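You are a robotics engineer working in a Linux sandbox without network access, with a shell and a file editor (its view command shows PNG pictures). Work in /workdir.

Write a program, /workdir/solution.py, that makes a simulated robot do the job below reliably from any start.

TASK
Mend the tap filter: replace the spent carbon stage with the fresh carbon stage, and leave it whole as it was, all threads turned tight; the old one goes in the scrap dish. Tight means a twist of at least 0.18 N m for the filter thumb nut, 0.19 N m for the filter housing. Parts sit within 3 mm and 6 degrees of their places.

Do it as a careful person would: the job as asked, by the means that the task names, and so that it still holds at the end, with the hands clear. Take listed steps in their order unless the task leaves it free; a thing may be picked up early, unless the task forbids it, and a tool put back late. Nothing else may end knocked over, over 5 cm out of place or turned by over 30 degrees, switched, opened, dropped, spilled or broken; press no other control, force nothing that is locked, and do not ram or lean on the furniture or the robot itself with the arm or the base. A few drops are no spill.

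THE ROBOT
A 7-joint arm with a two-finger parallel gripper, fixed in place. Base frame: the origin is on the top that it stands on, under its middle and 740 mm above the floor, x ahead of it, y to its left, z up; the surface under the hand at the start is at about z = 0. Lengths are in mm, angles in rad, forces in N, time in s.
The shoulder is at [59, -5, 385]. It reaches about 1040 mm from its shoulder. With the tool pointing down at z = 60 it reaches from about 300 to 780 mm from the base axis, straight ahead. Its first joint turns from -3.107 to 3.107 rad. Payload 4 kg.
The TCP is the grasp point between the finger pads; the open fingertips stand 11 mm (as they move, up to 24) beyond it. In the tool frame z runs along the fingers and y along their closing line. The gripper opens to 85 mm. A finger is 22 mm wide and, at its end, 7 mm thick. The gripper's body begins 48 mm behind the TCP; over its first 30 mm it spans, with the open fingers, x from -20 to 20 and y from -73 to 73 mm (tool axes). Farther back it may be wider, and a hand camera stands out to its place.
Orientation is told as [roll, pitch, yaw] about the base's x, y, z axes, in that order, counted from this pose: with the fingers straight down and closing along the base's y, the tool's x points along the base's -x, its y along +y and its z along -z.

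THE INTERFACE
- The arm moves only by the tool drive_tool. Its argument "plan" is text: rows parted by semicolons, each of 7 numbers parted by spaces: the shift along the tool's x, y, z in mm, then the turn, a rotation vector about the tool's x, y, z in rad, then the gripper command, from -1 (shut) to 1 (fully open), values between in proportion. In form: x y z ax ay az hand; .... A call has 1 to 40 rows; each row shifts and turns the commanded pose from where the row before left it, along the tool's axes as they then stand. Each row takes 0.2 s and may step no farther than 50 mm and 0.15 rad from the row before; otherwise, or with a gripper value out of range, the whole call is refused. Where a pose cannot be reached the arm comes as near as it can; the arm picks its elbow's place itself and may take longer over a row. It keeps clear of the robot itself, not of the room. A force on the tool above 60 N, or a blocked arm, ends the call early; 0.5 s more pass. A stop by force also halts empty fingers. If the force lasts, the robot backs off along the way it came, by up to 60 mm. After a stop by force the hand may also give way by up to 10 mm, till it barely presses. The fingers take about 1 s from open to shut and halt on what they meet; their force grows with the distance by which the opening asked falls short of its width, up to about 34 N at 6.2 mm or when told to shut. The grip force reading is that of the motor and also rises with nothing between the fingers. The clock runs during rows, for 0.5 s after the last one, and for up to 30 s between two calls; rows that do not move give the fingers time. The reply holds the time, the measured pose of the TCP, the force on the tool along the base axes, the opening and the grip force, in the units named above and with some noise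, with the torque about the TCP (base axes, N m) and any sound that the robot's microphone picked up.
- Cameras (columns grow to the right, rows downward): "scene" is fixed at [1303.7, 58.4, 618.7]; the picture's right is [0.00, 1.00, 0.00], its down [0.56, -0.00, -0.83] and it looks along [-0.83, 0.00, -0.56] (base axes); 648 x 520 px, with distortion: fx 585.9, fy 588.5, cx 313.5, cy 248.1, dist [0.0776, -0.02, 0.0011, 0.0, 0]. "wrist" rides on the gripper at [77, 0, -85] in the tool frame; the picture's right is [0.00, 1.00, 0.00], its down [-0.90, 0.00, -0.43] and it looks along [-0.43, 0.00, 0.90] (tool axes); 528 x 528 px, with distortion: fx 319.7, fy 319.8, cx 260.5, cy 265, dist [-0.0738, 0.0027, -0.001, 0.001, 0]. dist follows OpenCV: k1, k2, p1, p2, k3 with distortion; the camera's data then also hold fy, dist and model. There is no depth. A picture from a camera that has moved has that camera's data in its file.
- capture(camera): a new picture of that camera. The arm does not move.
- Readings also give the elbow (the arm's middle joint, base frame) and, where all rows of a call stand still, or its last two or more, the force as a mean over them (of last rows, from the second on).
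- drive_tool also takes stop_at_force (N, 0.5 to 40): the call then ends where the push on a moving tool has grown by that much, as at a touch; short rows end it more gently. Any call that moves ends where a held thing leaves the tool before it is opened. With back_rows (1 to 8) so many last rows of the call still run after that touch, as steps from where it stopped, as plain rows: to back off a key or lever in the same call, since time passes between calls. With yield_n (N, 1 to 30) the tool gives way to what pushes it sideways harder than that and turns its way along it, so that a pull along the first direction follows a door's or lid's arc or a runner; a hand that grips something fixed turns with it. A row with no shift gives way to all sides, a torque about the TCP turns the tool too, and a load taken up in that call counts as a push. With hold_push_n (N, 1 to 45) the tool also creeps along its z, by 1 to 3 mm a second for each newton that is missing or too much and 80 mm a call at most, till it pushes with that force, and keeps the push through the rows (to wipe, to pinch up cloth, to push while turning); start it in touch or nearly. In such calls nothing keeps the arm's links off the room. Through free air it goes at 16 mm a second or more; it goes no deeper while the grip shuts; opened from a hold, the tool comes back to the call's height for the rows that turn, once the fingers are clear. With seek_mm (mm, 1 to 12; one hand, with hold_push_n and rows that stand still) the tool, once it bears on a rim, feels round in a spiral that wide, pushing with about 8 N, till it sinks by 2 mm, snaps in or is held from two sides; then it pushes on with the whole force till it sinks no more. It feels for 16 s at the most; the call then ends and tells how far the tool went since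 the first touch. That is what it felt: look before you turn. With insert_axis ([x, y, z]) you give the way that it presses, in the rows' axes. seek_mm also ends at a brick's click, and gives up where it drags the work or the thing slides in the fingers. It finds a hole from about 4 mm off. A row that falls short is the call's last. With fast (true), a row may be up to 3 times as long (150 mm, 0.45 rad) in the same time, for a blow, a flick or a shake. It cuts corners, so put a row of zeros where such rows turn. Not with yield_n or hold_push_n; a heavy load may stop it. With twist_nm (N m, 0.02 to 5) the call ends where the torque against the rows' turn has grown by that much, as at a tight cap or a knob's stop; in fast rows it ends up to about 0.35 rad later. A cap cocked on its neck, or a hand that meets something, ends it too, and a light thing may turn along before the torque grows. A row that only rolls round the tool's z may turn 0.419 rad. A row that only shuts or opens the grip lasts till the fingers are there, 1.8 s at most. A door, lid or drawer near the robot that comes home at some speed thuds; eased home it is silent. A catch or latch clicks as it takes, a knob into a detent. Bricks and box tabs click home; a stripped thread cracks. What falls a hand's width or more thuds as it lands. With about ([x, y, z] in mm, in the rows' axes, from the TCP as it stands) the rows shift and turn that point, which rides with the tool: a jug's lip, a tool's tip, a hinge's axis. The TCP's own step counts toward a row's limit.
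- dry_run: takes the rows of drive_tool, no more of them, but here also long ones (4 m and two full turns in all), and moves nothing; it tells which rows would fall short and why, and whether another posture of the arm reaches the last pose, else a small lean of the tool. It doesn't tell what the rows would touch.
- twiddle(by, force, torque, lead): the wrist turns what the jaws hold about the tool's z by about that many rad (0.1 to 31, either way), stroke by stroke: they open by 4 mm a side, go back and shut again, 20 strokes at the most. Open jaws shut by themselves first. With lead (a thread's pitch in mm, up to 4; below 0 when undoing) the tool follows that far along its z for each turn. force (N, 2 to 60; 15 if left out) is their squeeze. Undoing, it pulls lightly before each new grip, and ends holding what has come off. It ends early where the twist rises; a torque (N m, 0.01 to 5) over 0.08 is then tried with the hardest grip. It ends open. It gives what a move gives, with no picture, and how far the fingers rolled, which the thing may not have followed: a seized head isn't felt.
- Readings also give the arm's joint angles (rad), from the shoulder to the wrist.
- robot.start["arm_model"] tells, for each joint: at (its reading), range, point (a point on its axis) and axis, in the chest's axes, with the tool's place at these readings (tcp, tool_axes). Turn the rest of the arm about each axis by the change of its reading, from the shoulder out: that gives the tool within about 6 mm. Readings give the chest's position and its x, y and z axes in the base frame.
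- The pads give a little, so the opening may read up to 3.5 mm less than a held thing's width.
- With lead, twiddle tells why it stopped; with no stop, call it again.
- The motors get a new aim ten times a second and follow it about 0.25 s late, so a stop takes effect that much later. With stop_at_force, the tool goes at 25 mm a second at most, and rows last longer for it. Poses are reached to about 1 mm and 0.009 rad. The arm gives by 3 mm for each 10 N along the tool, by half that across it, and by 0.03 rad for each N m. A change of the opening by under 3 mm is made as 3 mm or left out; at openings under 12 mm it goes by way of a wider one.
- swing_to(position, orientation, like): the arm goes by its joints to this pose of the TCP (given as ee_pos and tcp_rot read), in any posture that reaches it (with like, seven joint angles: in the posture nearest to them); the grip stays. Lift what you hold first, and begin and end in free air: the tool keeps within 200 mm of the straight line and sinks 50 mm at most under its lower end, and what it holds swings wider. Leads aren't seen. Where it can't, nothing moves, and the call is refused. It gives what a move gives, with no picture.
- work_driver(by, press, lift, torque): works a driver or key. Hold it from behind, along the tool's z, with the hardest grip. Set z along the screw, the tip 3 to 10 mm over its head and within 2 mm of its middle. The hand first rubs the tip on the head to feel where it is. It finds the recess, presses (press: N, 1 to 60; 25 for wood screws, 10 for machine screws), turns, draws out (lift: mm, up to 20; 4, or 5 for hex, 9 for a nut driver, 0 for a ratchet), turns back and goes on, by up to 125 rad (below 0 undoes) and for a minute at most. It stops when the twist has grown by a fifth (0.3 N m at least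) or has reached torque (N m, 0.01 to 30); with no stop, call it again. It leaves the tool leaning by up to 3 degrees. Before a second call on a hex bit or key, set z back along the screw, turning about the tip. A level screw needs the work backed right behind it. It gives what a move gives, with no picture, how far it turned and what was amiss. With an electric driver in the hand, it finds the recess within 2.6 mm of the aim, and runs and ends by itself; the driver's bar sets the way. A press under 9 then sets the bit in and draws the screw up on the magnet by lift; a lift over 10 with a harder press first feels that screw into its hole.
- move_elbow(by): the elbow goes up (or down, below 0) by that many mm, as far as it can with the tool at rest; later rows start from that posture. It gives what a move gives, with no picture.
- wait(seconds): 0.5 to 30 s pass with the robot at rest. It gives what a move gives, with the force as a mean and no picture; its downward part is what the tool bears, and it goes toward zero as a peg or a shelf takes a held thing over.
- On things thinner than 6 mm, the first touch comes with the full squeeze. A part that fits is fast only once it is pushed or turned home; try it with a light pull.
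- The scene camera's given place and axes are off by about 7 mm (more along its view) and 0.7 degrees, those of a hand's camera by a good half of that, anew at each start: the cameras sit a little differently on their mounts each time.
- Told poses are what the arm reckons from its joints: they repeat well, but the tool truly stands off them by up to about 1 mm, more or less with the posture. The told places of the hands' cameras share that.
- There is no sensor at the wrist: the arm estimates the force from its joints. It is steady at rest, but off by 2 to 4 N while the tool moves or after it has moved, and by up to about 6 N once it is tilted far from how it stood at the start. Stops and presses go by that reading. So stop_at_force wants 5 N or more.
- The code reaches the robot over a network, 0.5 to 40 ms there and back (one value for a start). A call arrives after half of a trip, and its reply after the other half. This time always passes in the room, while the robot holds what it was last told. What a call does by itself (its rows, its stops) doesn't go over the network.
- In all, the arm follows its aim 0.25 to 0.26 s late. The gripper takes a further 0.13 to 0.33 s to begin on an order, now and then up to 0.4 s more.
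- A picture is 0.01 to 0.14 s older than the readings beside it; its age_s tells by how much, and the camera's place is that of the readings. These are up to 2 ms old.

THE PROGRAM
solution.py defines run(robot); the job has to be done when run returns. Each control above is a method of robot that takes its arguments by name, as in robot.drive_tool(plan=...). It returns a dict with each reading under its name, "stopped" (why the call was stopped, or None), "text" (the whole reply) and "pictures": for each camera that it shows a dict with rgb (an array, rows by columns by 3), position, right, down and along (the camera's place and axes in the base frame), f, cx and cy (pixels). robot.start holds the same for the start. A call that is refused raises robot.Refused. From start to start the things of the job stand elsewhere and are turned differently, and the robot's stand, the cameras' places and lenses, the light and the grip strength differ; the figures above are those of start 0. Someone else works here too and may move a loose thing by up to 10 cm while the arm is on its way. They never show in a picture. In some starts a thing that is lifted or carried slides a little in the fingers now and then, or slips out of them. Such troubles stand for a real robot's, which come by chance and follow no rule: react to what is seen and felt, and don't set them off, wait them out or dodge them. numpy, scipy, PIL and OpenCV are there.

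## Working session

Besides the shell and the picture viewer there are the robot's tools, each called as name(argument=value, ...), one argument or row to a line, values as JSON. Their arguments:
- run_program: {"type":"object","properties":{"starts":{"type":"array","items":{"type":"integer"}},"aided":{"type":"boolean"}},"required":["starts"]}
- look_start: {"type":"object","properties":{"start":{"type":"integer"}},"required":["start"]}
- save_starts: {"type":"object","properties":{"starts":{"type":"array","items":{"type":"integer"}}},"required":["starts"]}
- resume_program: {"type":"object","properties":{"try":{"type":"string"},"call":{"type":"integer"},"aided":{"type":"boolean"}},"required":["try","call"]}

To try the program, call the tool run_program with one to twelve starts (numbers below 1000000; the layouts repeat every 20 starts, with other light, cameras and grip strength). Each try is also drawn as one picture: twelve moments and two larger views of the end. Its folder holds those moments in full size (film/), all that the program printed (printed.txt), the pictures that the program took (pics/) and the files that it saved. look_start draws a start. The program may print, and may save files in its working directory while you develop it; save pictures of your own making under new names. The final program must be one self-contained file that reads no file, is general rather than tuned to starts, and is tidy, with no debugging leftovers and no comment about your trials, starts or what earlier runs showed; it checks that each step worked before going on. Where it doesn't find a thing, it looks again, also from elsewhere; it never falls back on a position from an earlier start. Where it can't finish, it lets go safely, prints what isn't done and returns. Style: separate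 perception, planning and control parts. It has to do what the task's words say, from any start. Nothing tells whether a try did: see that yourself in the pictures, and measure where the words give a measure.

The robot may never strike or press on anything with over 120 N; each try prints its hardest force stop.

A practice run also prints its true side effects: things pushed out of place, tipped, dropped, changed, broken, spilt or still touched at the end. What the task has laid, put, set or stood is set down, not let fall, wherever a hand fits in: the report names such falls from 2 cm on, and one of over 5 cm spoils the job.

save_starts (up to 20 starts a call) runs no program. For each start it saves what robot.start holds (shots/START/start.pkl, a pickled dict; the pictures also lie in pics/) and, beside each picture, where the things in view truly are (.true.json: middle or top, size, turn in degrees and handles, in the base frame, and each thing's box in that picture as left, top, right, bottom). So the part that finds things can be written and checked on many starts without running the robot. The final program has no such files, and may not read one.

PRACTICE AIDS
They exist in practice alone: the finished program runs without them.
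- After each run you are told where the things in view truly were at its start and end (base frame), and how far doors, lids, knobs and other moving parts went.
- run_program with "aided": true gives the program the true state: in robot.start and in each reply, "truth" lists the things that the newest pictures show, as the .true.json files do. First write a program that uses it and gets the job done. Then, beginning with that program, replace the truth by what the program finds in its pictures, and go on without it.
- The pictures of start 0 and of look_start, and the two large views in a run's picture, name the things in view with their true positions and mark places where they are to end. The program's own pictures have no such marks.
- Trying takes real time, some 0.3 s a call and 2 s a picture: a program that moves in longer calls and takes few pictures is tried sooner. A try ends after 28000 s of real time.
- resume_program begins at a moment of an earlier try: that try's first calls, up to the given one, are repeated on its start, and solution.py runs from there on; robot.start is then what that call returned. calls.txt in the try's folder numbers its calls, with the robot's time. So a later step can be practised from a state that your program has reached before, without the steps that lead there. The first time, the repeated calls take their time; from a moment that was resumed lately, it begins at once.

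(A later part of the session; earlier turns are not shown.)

```bash
cd /workdir; sed -n 1330,1770p solution.py
```

```text
        for guess in self.bench.resting_places(part):
            if view.shows(guess.origin[None])[0]:
                fit = fit_standing(view, part, guess, self.bench.bodies(without=part))
                found.append((likeness(view, part, fit), fit.pose))
        return sorted((item for item in found if self.bench.has_room(part, item[1])), key=lambda item: -item[0])

    def search(self, part, near, views=()):
        """Seek the part in ever more views, and make sure of what they suggest from close by."""
        self.bench.poses.pop(part, None)
        tried = []
        for view in chain(views, self.lookouts(near)):
            for score, rough in self.candidates(part, view):
                if score > self.LIKELY and all(apart(rough.origin, place) > 40 for place in tried[-4:]):
                    tried.append(rough.origin)
                    if self.confirm(part, rough):
                        return
        raise Mishap(f"the {part.name} is nowhere to be seen")

    def confirm(self, part, rough):
        """Look closely where the part was glimpsed; unless it plainly stands there, also from other sides."""
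        middle = part.middle(rough)
        if self.bench.terrain[cell_of(middle)] > 60 and self.bench.seen[cell_of(middle)]:
            return False
        view = self.look_down_on(standpoint(self.bench, middle), middle[2] + 190)
        self.bench.map_table([view])
        found = [(score, pose) for score, pose in self.candidates(part, view) if apart(pose.origin, middle) < 150]
        if not found or found[0][0] < 0.3:
            return False
        score, pose = found[0]
        if score < 0.7 or pose.tilt > 0.1 or part is NUT:
            score, pose = self.study_fallen(part, [pose for _, pose in found[:5]])
        if score < self.SURE or not self.bench.has_room(part, pose):
            return False
        self.bench.poses[part] = trued(part, pose, DISH_FLOOR if self.bench.is_in_dish(pose) else 0)
        self.bench.map_table([])
        return True

    def study_fallen(self, part, guesses):
        """(likeness, pose) of the best fit in views from three sides."""
        middle = part.middle(guesses[0])
        views = self.look_round(standpoint(self.bench, middle), middle[2] + 190)
        self.bench.map_table(views)
        if part is not HOUSING:
            guesses = guesses + tumbled_guesses(views, part, middle)
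        fits = [fit_fallen(views, part, guess, self.bench.bodies()) for guess in guesses]
        return max(((likeness(view, part, fit) * self.bench.is_on_table(part.middle(fit.pose)), fit.pose)
                    for fit in fits for view in views), key=lambda item: item[0])

    def search_dish(self, near, views=()):
        for view in chain(views, self.lookouts(near)):
            rough = find_dish([view])
            if rough is not None:
                close = self.look_down_on(rough.origin, 230)
                dish = find_dish([close])
                if dish is not None:
                    self.bench.dish = dish
                    self.bench.map_table([close])
                    return
        raise Mishap("the scrap dish is nowhere to be seen")


class Worker:
    """Handles the parts: grips, carries, sets down and screws, and checks each of these."""

    ATTEMPTS = 7
    HOVER = 50
    SWEEP = 1.7         # the wrist rolls this far to either side in a stroke
    LIGHT, FIRM = 5.5, 8.5      # forces along a thread; the loose filter weighs about twice as much
    TIGHT = 0.25

    def __init__(self, robot):
        self.arm = Arm(robot)
        self.eyes = Eyes(robot, self.arm)
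        self.bench = Bench()
        self.scout = Scout(self.arm, self.eyes, self.bench)
        self.held = None
        self.hold = None        # the held part's pose in the tool's frame
        self.grip = None

    # Steps of the job

    def survey(self):
        for _ in range(2):
            try:
                return self.scout.survey()
            except Mishap as mishap:
                print(f"Survey: {mishap}.")
        raise Mishap("the things of the job were not all found")

    def persist(self, part, *steps):
        """Do the steps; after a mishap, free the hand and begin them again."""
        for _ in range(self.ATTEMPTS):
            try:
                for step in steps:
                    step()
                return
            except Mishap as mishap:
                print(f"{part.name.capitalize()}: {mishap}.")
                self.let_go()
        raise Mishap(f"too many mishaps with the {part.name}")

    def bring(self, part, deliver):
        self.persist(part, partial(self.make_room, part), partial(self.pick, part), deliver)

    def screw_on(self, part):
        self.bring(part, self.start_thread)
        self.persist(part, partial(self.tighten, part))

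    def withdraw(self):
        self.scout.travel(brought_in_reach(tool_pose(at_height(self.arm.aim.origin, 320), 0.0)))

    def let_go(self):
        """Leave the hand empty and in free air. What it still holds is set down."""
        if self.held is not None and self.held not in self.bench.poses and self.is_holding():
            try:
                return self.put_aside()
            except Mishap:
                self.lower_and_open()
        self.held = None
        with suppress(Mishap):
            self.arm.set_fingers(max(self.arm.gap, 50) + 12)
            self.arm.rise_to(330 if self.arm.is_contorted else 200)
        if self.arm.is_contorted and self.bench.foot is not None:
            with suppress(self.arm.robot.Refused):
                self.arm.straighten(SHOULDER + 440 * heading(bearing(self.bench.foot.origin)))

    def lower_and_open(self):
        with suppress(Mishap):
            if self.is_holding():
                self.arm.feel(Frame(at_height(self.arm.aim.origin, 20), self.arm.aim.axes), 4.0)

    # Taking

    def is_holding(self):
        self.arm.rest()
        return self.arm.fingers == -1 and abs(self.arm.gap - self.grip.width) < 5

    def make_room(self, part):
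        """If the fingers find no way to the part, move the one next to it elsewhere."""
        neighbour = self.bench.neighbour(part) if part in self.bench.poses else None
        if neighbour is not None and plan_grip(self.bench, part, 0.0) is None:
            self.pick(neighbour)
            self.put_aside()
            self.scout.search(part, self.bench.poses[part].origin)

    def pick(self, part):
        """Grip the part end-on and free it. One that can't be gripped so is first stood up elsewhere."""
        for _ in range(4):
            self.take(part)
            upright = self.bench.poses[part].tilt < 0.1
            if self.bench.on_rod(part):
                if part.thread is not None:
                    self.unscrew()
                self.lift_off_rod()
            del self.bench.poses[part]
            if upright and self.hold.axis[2] < -0.995:
                return
            self.put_aside()
        raise Mishap("it does not come to stand upright")

    def hover_over(self, part):
        """Bring the open fingers over the part as it is seen now. Returns the pose in which to shut them."""
        for _ in range(5):
            expected = self.bench.poses[part]
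            on_rod = self.bench.on_rod(part)
            threaded = part.thread is not None and expected.tilt < 0.1
            plan = plan_grip(self.bench, part, threaded * (-self.SWEEP if on_rod else self.SWEEP))
            if plan is None:
                self.scout.search(part, expected.origin)
                continue
            goal, self.grip = plan
            hover = max(self.HOVER, (160 if on_rod else part.highest(expected) + 45) - goal.origin[2]) * UP
            self.arm.set_fingers(self.grip.opening)
            self.scout.travel(brought_in_reach(goal.shifted(hover)))
            if not self.scout.track(part, self.eyes.from_hand()):
                self.scout.search(part, self.bench.poses[part].origin)
            elif apart(self.bench.poses[part].origin, expected.origin) < 10:
                goal = self.bench.poses[part].carry(expected.relate(goal))
                self.arm.move(goal.shifted(self.HOVER * UP))
                return goal
        raise Mishap("the fingers find no way to it")

    def take(self, part):
        if part not in self.bench.poses:
            self.scout.search(part, self.arm.aim.origin)
        goal = self.hover_over(part)
        if self.arm.descend(goal, 5.0, 9.0):
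            raise Mishap("the hand met something on its way down")
        if self.bench.poses[part].tilt < 0.1 and self.scout.has_moved(part, self.eyes.from_hand()):
            raise Mishap("it has been moved")
        self.held = part
        self.shut_fingers()

    def shut_fingers(self):
        """Grip the resting part and see how it then sits in the hand."""
        self.arm.set_fingers(0)
        if not self.is_holding():
            raise Mishap("the fingers missed it")
        part, pose, view = self.held, self.bench.poses[self.held], self.eyes.from_hand()
        fit = fit_standing(view, part, pose, self.bench.bodies(without=part), (6, 4, 2.5, 1.5, 1.5))
        self.hold = view.tool.relate(fit.pose if fit.support > 0.4 else pose)

    def lift_off_rod(self):
        bottom = self.arm.aim.carry(self.hold).origin[2]
        self.arm.move(brought_in_reach(self.arm.aim.shifted((OVER_ROD - bottom) * UP)), step=10)

    def check_hold(self):
        """See whether the part has moved in the fingers, and set the hold right. Returns the view."""
        view = self.eyes.from_hand()
        fit = fit_held(view, self.held, self.hold)
        if fit.support > 0.6:
            self.hold = fit.pose
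        return view

    def tool_for(self, pose):
        """The tool's pose that gives the held part this one."""
        return pose.carry(self.hold.inverse())

    def carry_over(self, pose, height):
        """Carry the part to that height over the pose and look at it. Returns the view."""
        self.scout.travel(brought_in_reach(self.tool_for(pose.shifted(height * UP))), self.held, self.hold)
        return self.check_hold()

    # Threads

    def regrip(self, roll):
        """Open, roll the wrist round the rod's axis and shut again on the part as it is seen."""
        part = self.held
        self.arm.set_fingers(self.grip.release_gap)
        self.arm.screw(roll - roll_of(self.arm.aim))
        if not self.scout.track(part, self.eyes.from_hand()):
            raise Mishap("it is not seen on its thread")
        self.hold = Frame((self.grip.height + self.grip.depth) * UP, POINTING_DOWN)
        self.arm.move(tool_pose(self.bench.poses[part].origin + self.hold.origin, roll))
        self.arm.set_fingers(0)
        if not self.is_holding():
            raise Mishap("the fingers missed it")

    def note_pose(self):
        """Record the gripped part as being on the rod, at the height at which the hand has it."""
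        height = self.arm.tool.carry(self.hold).origin[2]
        self.bench.poses[self.held] = Frame.along(at_height(self.bench.foot.origin, height))

    def is_seated(self, part):
        return self.bench.on_rod(part) and abs(self.bench.poses[part].origin[2] - part.seat) < 2

    def unscrew(self):
        """Loosen under a push, which steadies the foot; undo under a pull, without which the thread won't let go."""
        thread, turned = self.held.thread, 0.0
        if self.is_seated(self.held):
            self.arm.strain(-self.LIGHT)
            self.arm.screw(0.9, thread.rise(0.9), 0.07)
        while turned < 1.3 * thread.turn + 4:
            before = roll_of(self.arm.aim)
            if not self.arm.strain(self.LIGHT):
                return
            self.arm.screw(self.SWEEP - before, thread.rise(self.SWEEP - before), twist_nm=0.35)
            turned += max(roll_of(self.arm.aim) - before, 0.5)
            if not self.arm.strain(self.FIRM):
                return
            self.note_pose()
            self.regrip(-self.SWEEP)
        raise Mishap("it does not come off its thread")

    def thread_takes(self):
        """Turn the part on by one stroke under a light push. True if it then withstands a pull."""
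        part, angle = self.held, roll_of(self.arm.aim) + self.SWEEP
        self.note_pose()
        self.arm.strain(-self.LIGHT)
        self.arm.screw(-angle, -part.thread.rise(angle), 0.14, about=self.arm.aim.carry(self.hold))
        self.note_pose()
        if self.arm.strain(self.FIRM):
            return True
        del self.bench.poses[part]
        return False

    def tighten(self, part):
        """Screw the part home. It is tight when it is seen down and has twice stood the twist."""
        if self.held is None:
            self.take(part)
        self.regrip(self.SWEEP)
        stops = 0
        for _ in range(8):
            angle, stopped = self.arm.wind(part.thread.pitch, self.TIGHT)
            height = max(self.bench.poses[part].origin[2] - part.thread.rise(angle), part.seat)
            self.bench.poses[part] = Frame.along(at_height(self.bench.foot.origin, height))
            self.regrip(self.SWEEP)
            if stopped and self.is_seated(part):
                stops += 1
                if self.bears_twist() or stops > 1:
                    return self.leave_seated()
        raise Mishap("it does not turn tight")

    def bears_twist(self):
        """Push, and turn on in small steps. True once the mean of several readings is well above tight."""
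        self.arm.strain(-self.FIRM)
        twists = []
        for _ in range(10):
            self.arm.screw(-0.03)
            twists.append(self.arm.twist)
            if len(twists) >= 4 and np.mean(twists[-4:]) > self.TIGHT + 0.05:
                return True
        return np.mean(twists[3:]) > self.TIGHT - 0.05

    # Putting down

    def lower_onto(self, pose, slack, beyond=6):
        """Lower the held part to the pose and that far beyond. True if it comes to rest less than slack above it."""
        goal = self.tool_for(pose)
        near = goal.shifted(12 * UP)
        touched = self.arm.aim.origin[2] > near.origin[2] and self.arm.descend(near, 4.0, 7.0)
        touched = touched or self.arm.feel(goal.shifted(-beyond * UP), 2.0)
        if slack <= self.arm.tool.origin[2] - goal.origin[2] < 20:
            self.check_hold()
        above = self.arm.tool.carry(self.hold).origin[2] - pose.origin[2]
        return above < slack and (touched or above > -3)

    def release(self, pose):
        """Open, rise and see that the part rests where it was put."""
        part = self.held
        self.bench.poses[part] = settled(part, pose)
        self.arm.set_fingers(self.grip.release_gap)
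        self.held = None
        self.arm.rise_to(max(self.arm.aim.origin[2] + self.HOVER, part.highest(pose) + 45), step=12)
        return self.scout.track(part, self.eyes.from_hand())

    def put_aside(self):
        """Set the held part down on the bare table."""
        part = self.held
        for pose in ways_to_put_aside(self.bench, part, self.hold, self.grip.release_gap, roll_of(self.arm.aim)):
            self.carry_over(pose, CARRYING_LEVEL)
            self.arm.move(self.tool_for(pose.shifted(30 * UP)), step=12)
            if self.lower_onto(pose, 12, 25):
                if not self.release(pose):
                    self.scout.search(part, pose.origin)
                return
        raise Mishap("there is no free place to set it down")

    def put_in_dish(self):
        part, dish = self.held, self.bench.dish
        plan = plan_into_dish(self.bench, part, self.hold, self.grip.release_gap, roll_of(self.arm.aim))
        if plan is None:
            raise Mishap("the hand finds no way into the dish")
        _, pose = plan
        view = self.carry_over(pose, 95)
        if not shows_dish(view, dish, [(part.shape, view.tool.carry(self.hold))]):
            self.put_aside()
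            self.scout.search_dish(dish.origin)
            raise Mishap("the dish has been moved")
        self.arm.move(self.tool_for(pose.shifted(40 * UP)), step=15)
        if not self.lower_onto(pose, 10, 15):
            raise Mishap("it met something above the dish's floor")
        if not self.release(pose):
            self.scout.search_dish(dish.origin)
            self.scout.search(part, pose.origin)
        if not self.bench.is_in_dish(self.bench.poses[part]):
            raise Mishap("it is not seen in the dish")

    def hover_over_rod(self, rest):
        """Hold the part over the rod's tip and measure both. Returns the part's pose at the height of rest."""
        part, planned = self.held, self.bench.foot.origin
        roll = self.SWEEP if part.thread else roll_of(self.arm.aim)
        plan = plan_set_down(self.bench, part, self.hold, at_height(planned, rest), self.grip.release_gap, roll)
        if plan is None:
            raise Mishap("the hand finds no way to the rod")
        _, pose = plan
        view = self.carry_over(pose, OVER_ROD - rest)
        if view.tool.carry(self.hold).tilt > 0.06:
            raise Mishap("it has twisted in the fingers")
        if not self.scout.track_foot(view, [(part.shape, view.tool.carry(self.hold))]):
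            self.put_aside()
            self.scout.search_foot()
            raise Mishap("the filter has been moved")
        return pose.shifted(self.bench.foot.origin - planned)

    def slide_down_rod(self, pose, slack):
        """Lower the part to the pose. Where it catches, the rod's chamfers are given time to guide it."""
        goal = self.tool_for(pose)
        self.arm.move(Frame(at_height(goal.origin, self.arm.aim.origin[2]), goal.axes))
        caught_at = math.inf
        while not self.lower_onto(pose, slack):
            reached = self.arm.tool.carry(self.hold).origin
            if not pose.origin[2] < reached[2] < caught_at - 0.4:
                return False
            caught_at = reached[2]
            pose = Frame(at_height(reached, pose.origin[2]), pose.axes)
        return True

    def put_on_rod(self, is_on=lambda: True):
        """Slide the held part down the rod, as far as it goes without turning."""
        part, thread = self.held, self.held.thread
        rest = part.seat + (thread.rise(thread.turn) if thread else 0)
        for offset in (np.zeros(3), np.zeros(3), *circle(1.3, 0, 5), *circle(2.5, 0, 7)):
            pose = self.hover_over_rod(rest).shifted(offset)
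            if self.slide_down_rod(pose, 2.3 if part is NUT else 4) and is_on():
                return
            self.lift_off_rod()
        raise Mishap("it does not go onto the rod")

    def stack(self):
        self.put_on_rod()
        self.leave_seated()

    def start_thread(self):
        self.put_on_rod(self.thread_takes)

    def leave_seated(self):
        part = self.held
        if not self.release(self.bench.seated(part)) or not self.is_seated(part):
            raise Mishap("it is not seen in its place")


# ----------------------------------------------------------------------------
# The job
# ----------------------------------------------------------------------------

def run(robot):
    worker = Worker(robot)
    steps = [("find the filter, the fresh stage and the dish", worker.survey),
             ("take off the housing", partial(worker.bring, HOUSING, worker.put_aside)),
             ("take off the thumb nut", partial(worker.bring, NUT, worker.put_aside)),
             ("take off the sediment stage", partial(worker.bring, SEDIMENT, worker.put_aside)),
             ("put the spent stage in the dish", partial(worker.bring, SPENT, worker.put_in_dish)),
             ("put the fresh stage in", partial(worker.bring, FRESH, worker.stack)),
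             ("put the sediment stage back", partial(worker.bring, SEDIMENT, worker.stack)),
             ("screw the thumb nut tight", partial(worker.screw_on, NUT)),
             ("screw the housing tight", partial(worker.screw_on, HOUSING)),
             ("take the hand away", worker.withdraw)]
    for done, (_, step) in enumerate(steps):
        try:
            step()
        except Exception as trouble:
            print(f"Stopped: {trouble}.")
            print("Not done: " + "; ".join(name for name, _ in steps[done:]) + ".")
            with suppress(Exception):
                worker.let_go()
            return
    print("The filter is mended.")
```

run_program(
  starts=[700,701,702,703,704,705,706,707,708,709,710,711],
)

```text
start 700: the program ran to its end; ended at 853 s after 475 calls; force stops 0; side effects: none; picture: runs/043_start700/film.png
truly, at the start (base frame, mm): filter foot middle [514.0, 173.0, 62.0], turned -48.0 degrees; mineral stage middle [495.0, 160.0, 36.0], turned -48.0 degrees; fresh carbon stage middle [672.0, -2.0, 12.0], turned -101.0 degrees; sediment stage middle [495.0, 160.0, 84.0], turned -48.0 degrees; filter housing middle [495.0, 160.0, 83.0], turned -48.0 degrees; spent carbon stage middle [495.0, 160.0, 60.0], turned -48.0 degrees; filter scrap top [758.0, 174.0, 5.0], turned -36.0 degrees; leaflet middle [577.0, 444.0, 133.0], turned 9.0 degrees
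truly, at the end (base frame, mm): filter foot middle [512.0, 170.0, 62.0], turned -50.0 degrees; mineral stage middle [493.0, 158.0, 36.0], turned -50.0 degrees; fresh carbon stage middle [493.0, 158.0, 60.0], turned 154.0 degrees; sediment stage middle [492.0, 158.0, 84.0], turned -50.0 degrees; filter housing middle [492.0, 158.0, 83.0], turned -5.0 degrees; spent carbon stage middle [760.0, 172.0, 17.0], turned -35.0 degrees; filter scrap top [758.0, 174.0, 5.0], turned -36.0 degrees; leaflet middle [577.0, 444.0, 133.0], turned 9.0 degrees; scrap dish middle [758.0, 174.0, 13.0], turned -36.0 degrees
The filter is mended.

start 701: the program ran to its end; ended at 818 s after 470 calls; force stops 0; side effects: none; picture: runs/043_start701/film.png
truly, at the start (base frame, mm): filter foot middle [424.0, 214.0, 62.0], turned 66.0 degrees; mineral stage middle [443.0, 201.0, 36.0], turned 66.0 degrees; fresh carbon stage middle [589.0, 288.0, 12.0], turned 10.0 degrees; sediment stage middle [443.0, 201.0, 84.0], turned 66.0 degrees; filter thumb nut middle [443.0, 201.0, 103.0], turned 66.0 degrees; filter housing middle [443.0, 201.0, 83.0], turned 66.0 degrees; spent carbon stage middle [443.0, 201.0, 60.0], turned 66.0 degrees; filter scrap top [642.0, 446.0, 5.0], turned 40.0 degrees; leaflet middle [346.0, 561.0, 133.0], turned 27.0 degrees
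truly, at the end (base frame, mm): filter foot middle [424.0, 213.0, 62.0], turned 65.0 degrees; mineral stage middle [443.0, 200.0, 36.0], turned 65.0 degrees; fresh carbon stage middle [444.0, 200.0, 60.0], turned -49.0 degrees; sediment stage middle [443.0, 200.0, 84.0], turned 45.0 degrees; filter thumb nut middle [443.0, 200.0, 103.0], turned -153.0 degrees; filter housing middle [443.0, 200.0, 83.0], turned 113.0 degrees; spent carbon stage middle [644.0, 449.0, 17.0], turned 52.0 degrees; filter scrap top [642.0, 446.0, 5.0], turned 40.0 degrees; leaflet middle [346.0, 561.0, 133.0], turned 27.0 degrees; scrap dish middle [642.0, 446.0, 13.0], turned 40.0 degrees
The filter is mended.

start 702: the program ran to its end; ended at 840 s after 475 calls; force stops 0; side effects: none; picture: runs/043_start702/film.png
truly, at the start (base frame, mm): filter foot middle [407.0, 295.0, 62.0], turned 4.0 degrees; mineral stage middle [405.0, 273.0, 36.0], turned 4.0 degrees; fresh carbon stage middle [473.0, 443.0, 12.0], turned -124.0 degrees; sediment stage middle [405.0, 273.0, 84.0], turned 4.0 degrees; filter thumb nut middle [405.0, 273.0, 103.0], turned 4.0 degrees; filter housing middle [405.0, 273.0, 83.0], turned 4.0 degrees; spent carbon stage middle [405.0, 273.0, 60.0], turned 4.0 degrees; filter scrap top [654.0, 443.0, 5.0], turned 19.0 degrees; scrap dish middle [654.0, 443.0, 13.0], turned 19.0 degrees
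truly, at the end (base frame, mm): filter foot middle [407.0, 295.0, 62.0], turned 4.0 degrees; mineral stage middle [405.0, 272.0, 36.0], turned 4.0 degrees; fresh carbon stage middle [405.0, 272.0, 60.0], turned 115.0 degrees; sediment stage middle [406.0, 272.0, 84.0], turned 21.0 degrees; filter thumb nut middle [405.0, 272.0, 103.0], turned 139.0 degrees; filter housing middle [405.0, 272.0, 83.0], turned 63.0 degrees; spent carbon stage middle [656.0, 443.0, 17.0], turned 34.0 degrees; filter scrap top [654.0, 443.0, 5.0], turned 19.0 degrees; scrap dish middle [654.0, 443.0, 13.0], turned 19.0 degrees
The filter is mended.

start 703: the program ran to its end; ended at 840 s after 474 calls; force stops 0; side effects: none; picture: runs/043_start703/film.png
truly, at the start (base frame, mm): filter foot middle [439.0, -152.0, 62.0], turned 164.0 degrees; mineral stage middle [448.0, -132.0, 36.0], turned 164.0 degrees; fresh carbon stage middle [551.0, 7.0, 12.0], turned -152.0 degrees; sediment stage middle [448.0, -132.0, 84.0], turned 164.0 degrees; filter thumb nut middle [448.0, -132.0, 103.0], turned 164.0 degrees; filter housing middle [448.0, -132.0, 83.0], turned 164.0 degrees; spent carbon stage middle [448.0, -132.0, 60.0], turned 164.0 degrees; filter scrap top [364.0, 96.0, 5.0], turned 139.0 degrees; scrap dish middle [364.0, 96.0, 13.0], turned 139.0 degrees
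truly, at the end (base frame, mm): filter foot middle [441.0, -152.0, 62.0], turned 165.0 degrees; mineral stage middle [450.0, -131.0, 36.0], turned 165.0 degrees; fresh carbon stage middle [451.0, -131.0, 60.0], turned -77.0 degrees; sediment stage middle [450.0, -131.0, 84.0], turned -180.0 degrees; filter thumb nut middle [450.0, -131.0, 103.0], turned -54.0 degrees; filter housing middle [450.0, -131.0, 83.0], turned -150.0 degrees; spent carbon stage middle [364.0, 97.0, 17.0], turned 149.0 degrees; filter scrap top [364.0, 96.0, 5.0], turned 139.0 degrees; leaflet middle [313.0, -360.0, 133.0], turned 136.0 degrees; scrap dish middle [364.0, 96.0, 13.0], turned 139.0 degrees
The filter is mended.

start 704: the program ran to its end; ended at 857 s after 494 calls; force stops 0; side effects: none; picture: runs/043_start704/film.png
truly, at the start (base frame, mm): filter foot middle [540.0, -206.0, 62.0], turned 96.0 degrees; mineral stage middle [563.0, -207.0, 36.0], turned 96.0 degrees; fresh carbon stage middle [340.0, -131.0, 12.0], turned -115.0 degrees; sediment stage middle [563.0, -207.0, 84.0], turned 96.0 degrees; filter thumb nut middle [563.0, -207.0, 103.0], turned 96.0 degrees; filter housing middle [563.0, -207.0, 83.0], turned 96.0 degrees; spent carbon stage middle [563.0, -207.0, 60.0], turned 96.0 degrees; filter scrap top [376.0, 24.0, 5.0], turned 99.0 degrees; leaflet middle [243.0, -328.0, 133.0], turned 143.0 degrees
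truly, at the end (base frame, mm): filter foot middle [542.0, -207.0, 62.0], turned 97.0 degrees; mineral stage middle [564.0, -208.0, 36.0], turned 97.0 degrees; fresh carbon stage middle [565.0, -208.0, 60.0], turned -40.0 degrees; sediment stage middle [565.0, -208.0, 84.0], turned 97.0 degrees; filter housing middle [564.0, -207.0, 83.0], turned 127.0 degrees; spent carbon stage middle [377.0, 23.0, 17.0], turned 127.0 degrees; filter scrap top [376.0, 24.0, 5.0], turned 99.0 degrees; leaflet middle [243.0, -328.0, 133.0], turned 143.0 degrees; scrap dish middle [376.0, 24.0, 13.0], turned 99.0 degrees
The filter is mended.

start 705: the program ran to its end; ended at 842 s after 472 calls; force stops 0; side effects: none; picture: runs/043_start705/film.png
truly, at the start (base frame, mm): filter foot middle [416.0, 183.0, 62.0], turned -175.0 degrees; mineral stage middle [417.0, 205.0, 36.0], turned -175.0 degrees; fresh carbon stage middle [268.0, 337.0, 12.0], turned 63.0 degrees; sediment stage middle [417.0, 205.0, 84.0], turned -175.0 degrees; filter housing middle [417.0, 205.0, 83.0], turned -175.0 degrees; spent carbon stage middle [417.0, 205.0, 60.0], turned -175.0 degrees; filter scrap top [189.0, 194.0, 5.0], turned -180.0 degrees; scrap dish middle [189.0, 194.0, 13.0], turned -180.0 degrees
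truly, at the end (base frame, mm): filter foot middle [415.0, 183.0, 62.0], turned -175.0 degrees; mineral stage middle [417.0, 206.0, 36.0], turned -176.0 degrees; fresh carbon stage middle [417.0, 207.0, 60.0], turned 93.0 degrees; sediment stage middle [417.0, 206.0, 84.0], turned -161.0 degrees; filter housing middle [417.0, 206.0, 83.0], turned -100.0 degrees; spent carbon stage middle [189.0, 194.0, 17.0], turned 168.0 degrees; filter scrap top [189.0, 194.0, 5.0], turned -180.0 degrees; leaflet middle [381.0, -86.0, 133.0], turned -168.0 degrees; scrap dish middle [189.0, 194.0, 13.0], turned -180.0 degrees
The filter is mended.

start 706: the program ran to its end; ended at 829 s after 465 calls; force stops 0; side effects: none; picture: runs/043_start706/film.png
truly, at the start (base frame, mm): filter foot middle [496.0, 72.0, 62.0], turned 104.0 degrees; mineral stage middle [519.0, 74.0, 36.0], turned 104.0 degrees; fresh carbon stage middle [667.0, 234.0, 12.0], turned -37.0 degrees; sediment stage middle [519.0, 74.0, 84.0], turned 104.0 degrees; filter thumb nut middle [519.0, 74.0, 103.0], turned 104.0 degrees; filter housing middle [519.0, 74.0, 83.0], turned 104.0 degrees; spent carbon stage middle [519.0, 74.0, 60.0], turned 104.0 degrees; filter scrap top [704.0, 406.0, 5.0], turned 25.0 degrees; leaflet middle [361.0, 345.0, 133.0], turned 48.0 degrees
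truly, at the end (base frame, mm): filter foot middle [496.0, 72.0, 62.0], turned 104.0 degrees; mineral stage middle [519.0, 74.0, 36.0], turned 104.0 degrees; fresh carbon stage middle [519.0, 74.0, 60.0], turned -68.0 degrees; sediment stage middle [519.0, 74.0, 84.0], turned 104.0 degrees; filter thumb nut middle [519.0, 74.0, 103.0], turned 109.0 degrees; filter housing middle [519.0, 74.0, 83.0], turned 134.0 degrees; spent carbon stage middle [706.0, 403.0, 17.0], turned 175.0 degrees; filter scrap top [704.0, 406.0, 5.0], turned 25.0 degrees; leaflet middle [361.0, 345.0, 133.0], turned 48.0 degrees
The filter is mended.

start 707: the program ran to its end; ended at 903 s after 531 calls; force stops 0; side effects: none; picture: runs/043_start707/film.png
truly, at the start (base frame, mm): filter foot middle [624.0, -163.0, 62.0], turned 150.0 degrees; mineral stage middle [639.0, -145.0, 36.0], turned 150.0 degrees; fresh carbon stage middle [371.0, -364.0, 12.0], turned 68.0 degrees; sediment stage middle [639.0, -145.0, 84.0], turned 150.0 degrees; filter thumb nut middle [639.0, -145.0, 103.0], turned 150.0 degrees; filter housing middle [639.0, -145.0, 83.0], turned 150.0 degrees; spent carbon stage middle [639.0, -145.0, 60.0], turned 150.0 degrees; filter scrap top [328.0, -212.0, 5.0], turned -25.0 degrees; scrap dish middle [328.0, -212.0, 13.0], turned -25.0 degrees
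truly, at the end (base frame, mm): filter foot middle [624.0, -161.0, 62.0], turned 151.0 degrees; mineral stage middle [637.0, -143.0, 36.0], turned 151.0 degrees; fresh carbon stage middle [638.0, -143.0, 60.0], turned -172.0 degrees; sediment stage middle [638.0, -144.0, 84.0], turned 166.0 degrees; filter thumb nut middle [637.0, -143.0, 103.0], turned 154.0 degrees; filter housing middle [637.0, -143.0, 83.0], turned -150.0 degrees; spent carbon stage middle [329.0, -216.0, 17.0], turned 136.0 degrees; filter scrap top [328.0, -212.0, 5.0], turned -25.0 degrees; scrap dish middle [328.0, -212.0, 13.0], turned -25.0 degrees
The filter is mended.

start 708: the program ran to its end; ended at 890 s after 499 calls; force stops 0; side effects: none; picture: runs/043_start708/film.png
truly, at the start (base frame, mm): filter foot middle [667.0, -272.0, 62.0], turned 63.0 degrees; mineral stage middle [686.0, -286.0, 36.0], turned 63.0 degrees; fresh carbon stage middle [505.0, -161.0, 12.0], turned -39.0 degrees; sediment stage middle [686.0, -286.0, 84.0], turned 63.0 degrees; filter thumb nut middle [686.0, -286.0, 103.0], turned 63.0 degrees; filter housing middle [686.0, -286.0, 83.0], turned 63.0 degrees; spent carbon stage middle [686.0, -286.0, 60.0], turned 63.0 degrees; filter scrap top [495.0, -17.0, 5.0], turned -145.0 degrees; scrap dish middle [495.0, -17.0, 13.0], turned -145.0 degrees
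truly, at the end (base frame, mm): filter foot middle [668.0, -273.0, 62.0], turned 65.0 degrees; mineral stage middle [687.0, -286.0, 36.0], turned 64.0 degrees; fresh carbon stage middle [688.0, -286.0, 60.0], turned 30.0 degrees; sediment stage middle [686.0, -286.0, 84.0], turned 79.0 degrees; filter housing middle [687.0, -286.0, 83.0], turned 137.0 degrees; spent carbon stage middle [496.0, -17.0, 17.0], turned 64.0 degrees; filter scrap top [495.0, -17.0, 5.0], turned -145.0 degrees
The filter is mended.

start 709: the program ran to its end; ended at 882 s after 515 calls; force stops 0; side effects: none; picture: runs/043_start709/film.png
truly, at the start (base frame, mm): filter foot middle [605.0, -190.0, 62.0], turned 141.0 degrees; mineral stage middle [622.0, -175.0, 36.0], turned 141.0 degrees; fresh carbon stage middle [401.0, -236.0, 12.0], turned -51.0 degrees; sediment stage middle [622.0, -175.0, 84.0], turned 141.0 degrees; filter thumb nut middle [622.0, -175.0, 103.0], turned 141.0 degrees; filter housing middle [622.0, -175.0, 83.0], turned 141.0 degrees; spent carbon stage middle [622.0, -175.0, 60.0], turned 141.0 degrees; filter scrap top [345.0, -121.0, 5.0], turned 144.0 degrees; leaflet middle [288.0, -442.0, 133.0], turned 117.0 degrees; scrap dish middle [345.0, -121.0, 13.0], turned 144.0 degrees
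truly, at the end (base frame, mm): filter foot middle [605.0, -191.0, 62.0], turned 141.0 degrees; mineral stage middle [622.0, -175.0, 36.0], turned 141.0 degrees; fresh carbon stage middle [623.0, -176.0, 60.0], turned 54.0 degrees; sediment stage middle [623.0, -175.0, 84.0], turned 170.0 degrees; filter housing middle [622.0, -175.0, 83.0], turned -173.0 degrees; spent carbon stage middle [344.0, -120.0, 17.0], turned 171.0 degrees; filter scrap top [345.0, -121.0, 5.0], turned 144.0 degrees; scrap dish middle [345.0, -121.0, 13.0], turned 144.0 degrees
The filter is mended.

start 710: the program ran to its end; ended at 910 s after 511 calls; force stops 0; side effects: none; picture: runs/043_start710/film.png
truly, at the start (base frame, mm): filter foot middle [386.0, 299.0, 62.0], turned 60.0 degrees; mineral stage middle [404.0, 284.0, 36.0], turned 60.0 degrees; fresh carbon stage middle [459.0, 447.0, 12.0], turned 91.0 degrees; sediment stage middle [404.0, 284.0, 84.0], turned 60.0 degrees; filter thumb nut middle [404.0, 284.0, 103.0], turned 60.0 degrees; filter housing middle [404.0, 284.0, 83.0], turned 60.0 degrees; spent carbon stage middle [404.0, 284.0, 60.0], turned 60.0 degrees; filter scrap top [606.0, 580.0, 5.0], turned 82.0 degrees; leaflet middle [210.0, 621.0, 133.0], turned 38.0 degrees
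truly, at the end (base frame, mm): filter foot middle [386.0, 299.0, 62.0], turned 60.0 degrees; mineral stage middle [404.0, 284.0, 36.0], turned 60.0 degrees; fresh carbon stage middle [404.0, 284.0, 60.0], turned 15.0 degrees; sediment stage middle [404.0, 284.0, 84.0], turned 74.0 degrees; filter thumb nut middle [404.0, 284.0, 103.0], turned 179.0 degrees; filter housing middle [404.0, 284.0, 83.0], turned 103.0 degrees; spent carbon stage middle [608.0, 580.0, 17.0], turned 80.0 degrees; filter scrap top [606.0, 580.0, 5.0], turned 82.0 degrees; leaflet middle [210.0, 621.0, 133.0], turned 38.0 degrees
The filter is mended.

start 711: the program ran to its end; ended at 865 s after 489 calls; force stops 0; side effects: none; picture: runs/043_start711/film.png
truly, at the start (base frame, mm): filter foot middle [634.0, -238.0, 62.0], turned -179.0 degrees; mineral stage middle [638.0, -215.0, 36.0], turned -179.0 degrees; fresh carbon stage middle [464.0, -102.0, 12.0], turned -108.0 degrees; sediment stage middle [638.0, -215.0, 84.0], turned -179.0 degrees; filter thumb nut middle [638.0, -215.0, 103.0], turned -179.0 degrees; filter housing middle [638.0, -215.0, 83.0], turned -179.0 degrees; spent carbon stage middle [638.0, -215.0, 60.0], turned -179.0 degrees; filter scrap top [345.0, -36.0, 5.0], turned 104.0 degrees; scrap dish middle [345.0, -36.0, 13.0], turned 104.0 degrees
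truly, at the end (base frame, mm): filter foot middle [634.0, -238.0, 62.0], turned -178.0 degrees; mineral stage middle [637.0, -215.0, 36.0], turned -178.0 degrees; fresh carbon stage middle [637.0, -216.0, 60.0], turned -3.0 degrees; sediment stage middle [637.0, -216.0, 84.0], turned 153.0 degrees; filter thumb nut middle [637.0, -215.0, 103.0], turned -55.0 degrees; filter housing middle [637.0, -215.0, 83.0], turned -136.0 degrees; spent carbon stage middle [344.0, -36.0, 17.0], turned 143.0 degrees; filter scrap top [345.0, -36.0, 5.0], turned 104.0 degrees; leaflet middle [355.0, -411.0, 133.0], turned 145.0 degrees
The filter is mended.
```

```bash
cd /workdir; for s in 700 701 702 703 704 705 706 707 708 709 710 711; do echo "== $s: $(tr '\n' '|' < runs/043_start$s/printed.txt)"; done; ls runs/043_start700 runs/043_start700/film; ls runs/043_start700/pics | tail -8; head -5 runs/043_start700/calls.txt; grep -n twiddle runs/043_start700/calls.txt | cut -c1-260; cat dev/t22.py
```

```text
== 700: The filter is mended.|
== 701: The filter is mended.|
== 702: The filter is mended.|
== 703: The filter is mended.|
== 704: The filter is mended.|
== 705: The filter is mended.|
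== 706: The filter is mended.|
== 707: The filter is mended.|
== 708: The filter is mended.|
== 709: The filter is mended.|
== 710: The filter is mended.|
== 711: The filter is mended.|
runs/043_start700:
calls.txt
film
film.png
pics
printed.txt
solution.py

runs/043_start700/film:
00_0s.png
01_21s.png
02_55s.png
03_83s.png
04_113s.png
05_166s.png
06_208s.png
07_296s.png
08_370s.png
09_460s.png
10_757s.png
11_853s.png
483_wrist.json
483_wrist.png
498_wrist.json
498_wrist.png
508_wrist.json
508_wrist.png
520_wrist.json
520_wrist.png
1 1.2 s drive_tool
2 2.1 s drive_tool
3 4.0 s drive_tool
4 4.0 s capture
5 6.6 s drive_tool
393:393 631.0 s twiddle
402:402 718.5 s twiddle
457:457 832.7 s twiddle
import re,sys
for run in sys.argv[1:]:
    out=[]; foot=[]
    for l in open(f'runs/{run}/log.txt'):
        if ' wind (' in l: out.append(re.search(r'wind \((.*)\)',l)[1].replace(', True','!').replace(', False',''))
        elif 'screw<bears_twist' in l: out.append(re.search(r'tq (\S+)',l)[1])
        elif re.search(r' bears_twist (T|F)',l): out.append(l.split()[-1]+' |')
        elif ' strain -8' in l: out.append('<'+l.split('pull')[1].strip().replace(' ','')+'>')
        if ' track_foot ' in l and 'T [' in l:
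            m=re.search(r'T \[(.*?), (.*?), .*\] (\S+)',l); k=f'{float(m[1]):.0f},{float(m[2]):.0f}/{float(m[3]):.0f}'
            if not foot or foot[-1]!=k: foot.append(k)
    print(run,' '.join(out)); print('    foot',' '.join(foot))
```

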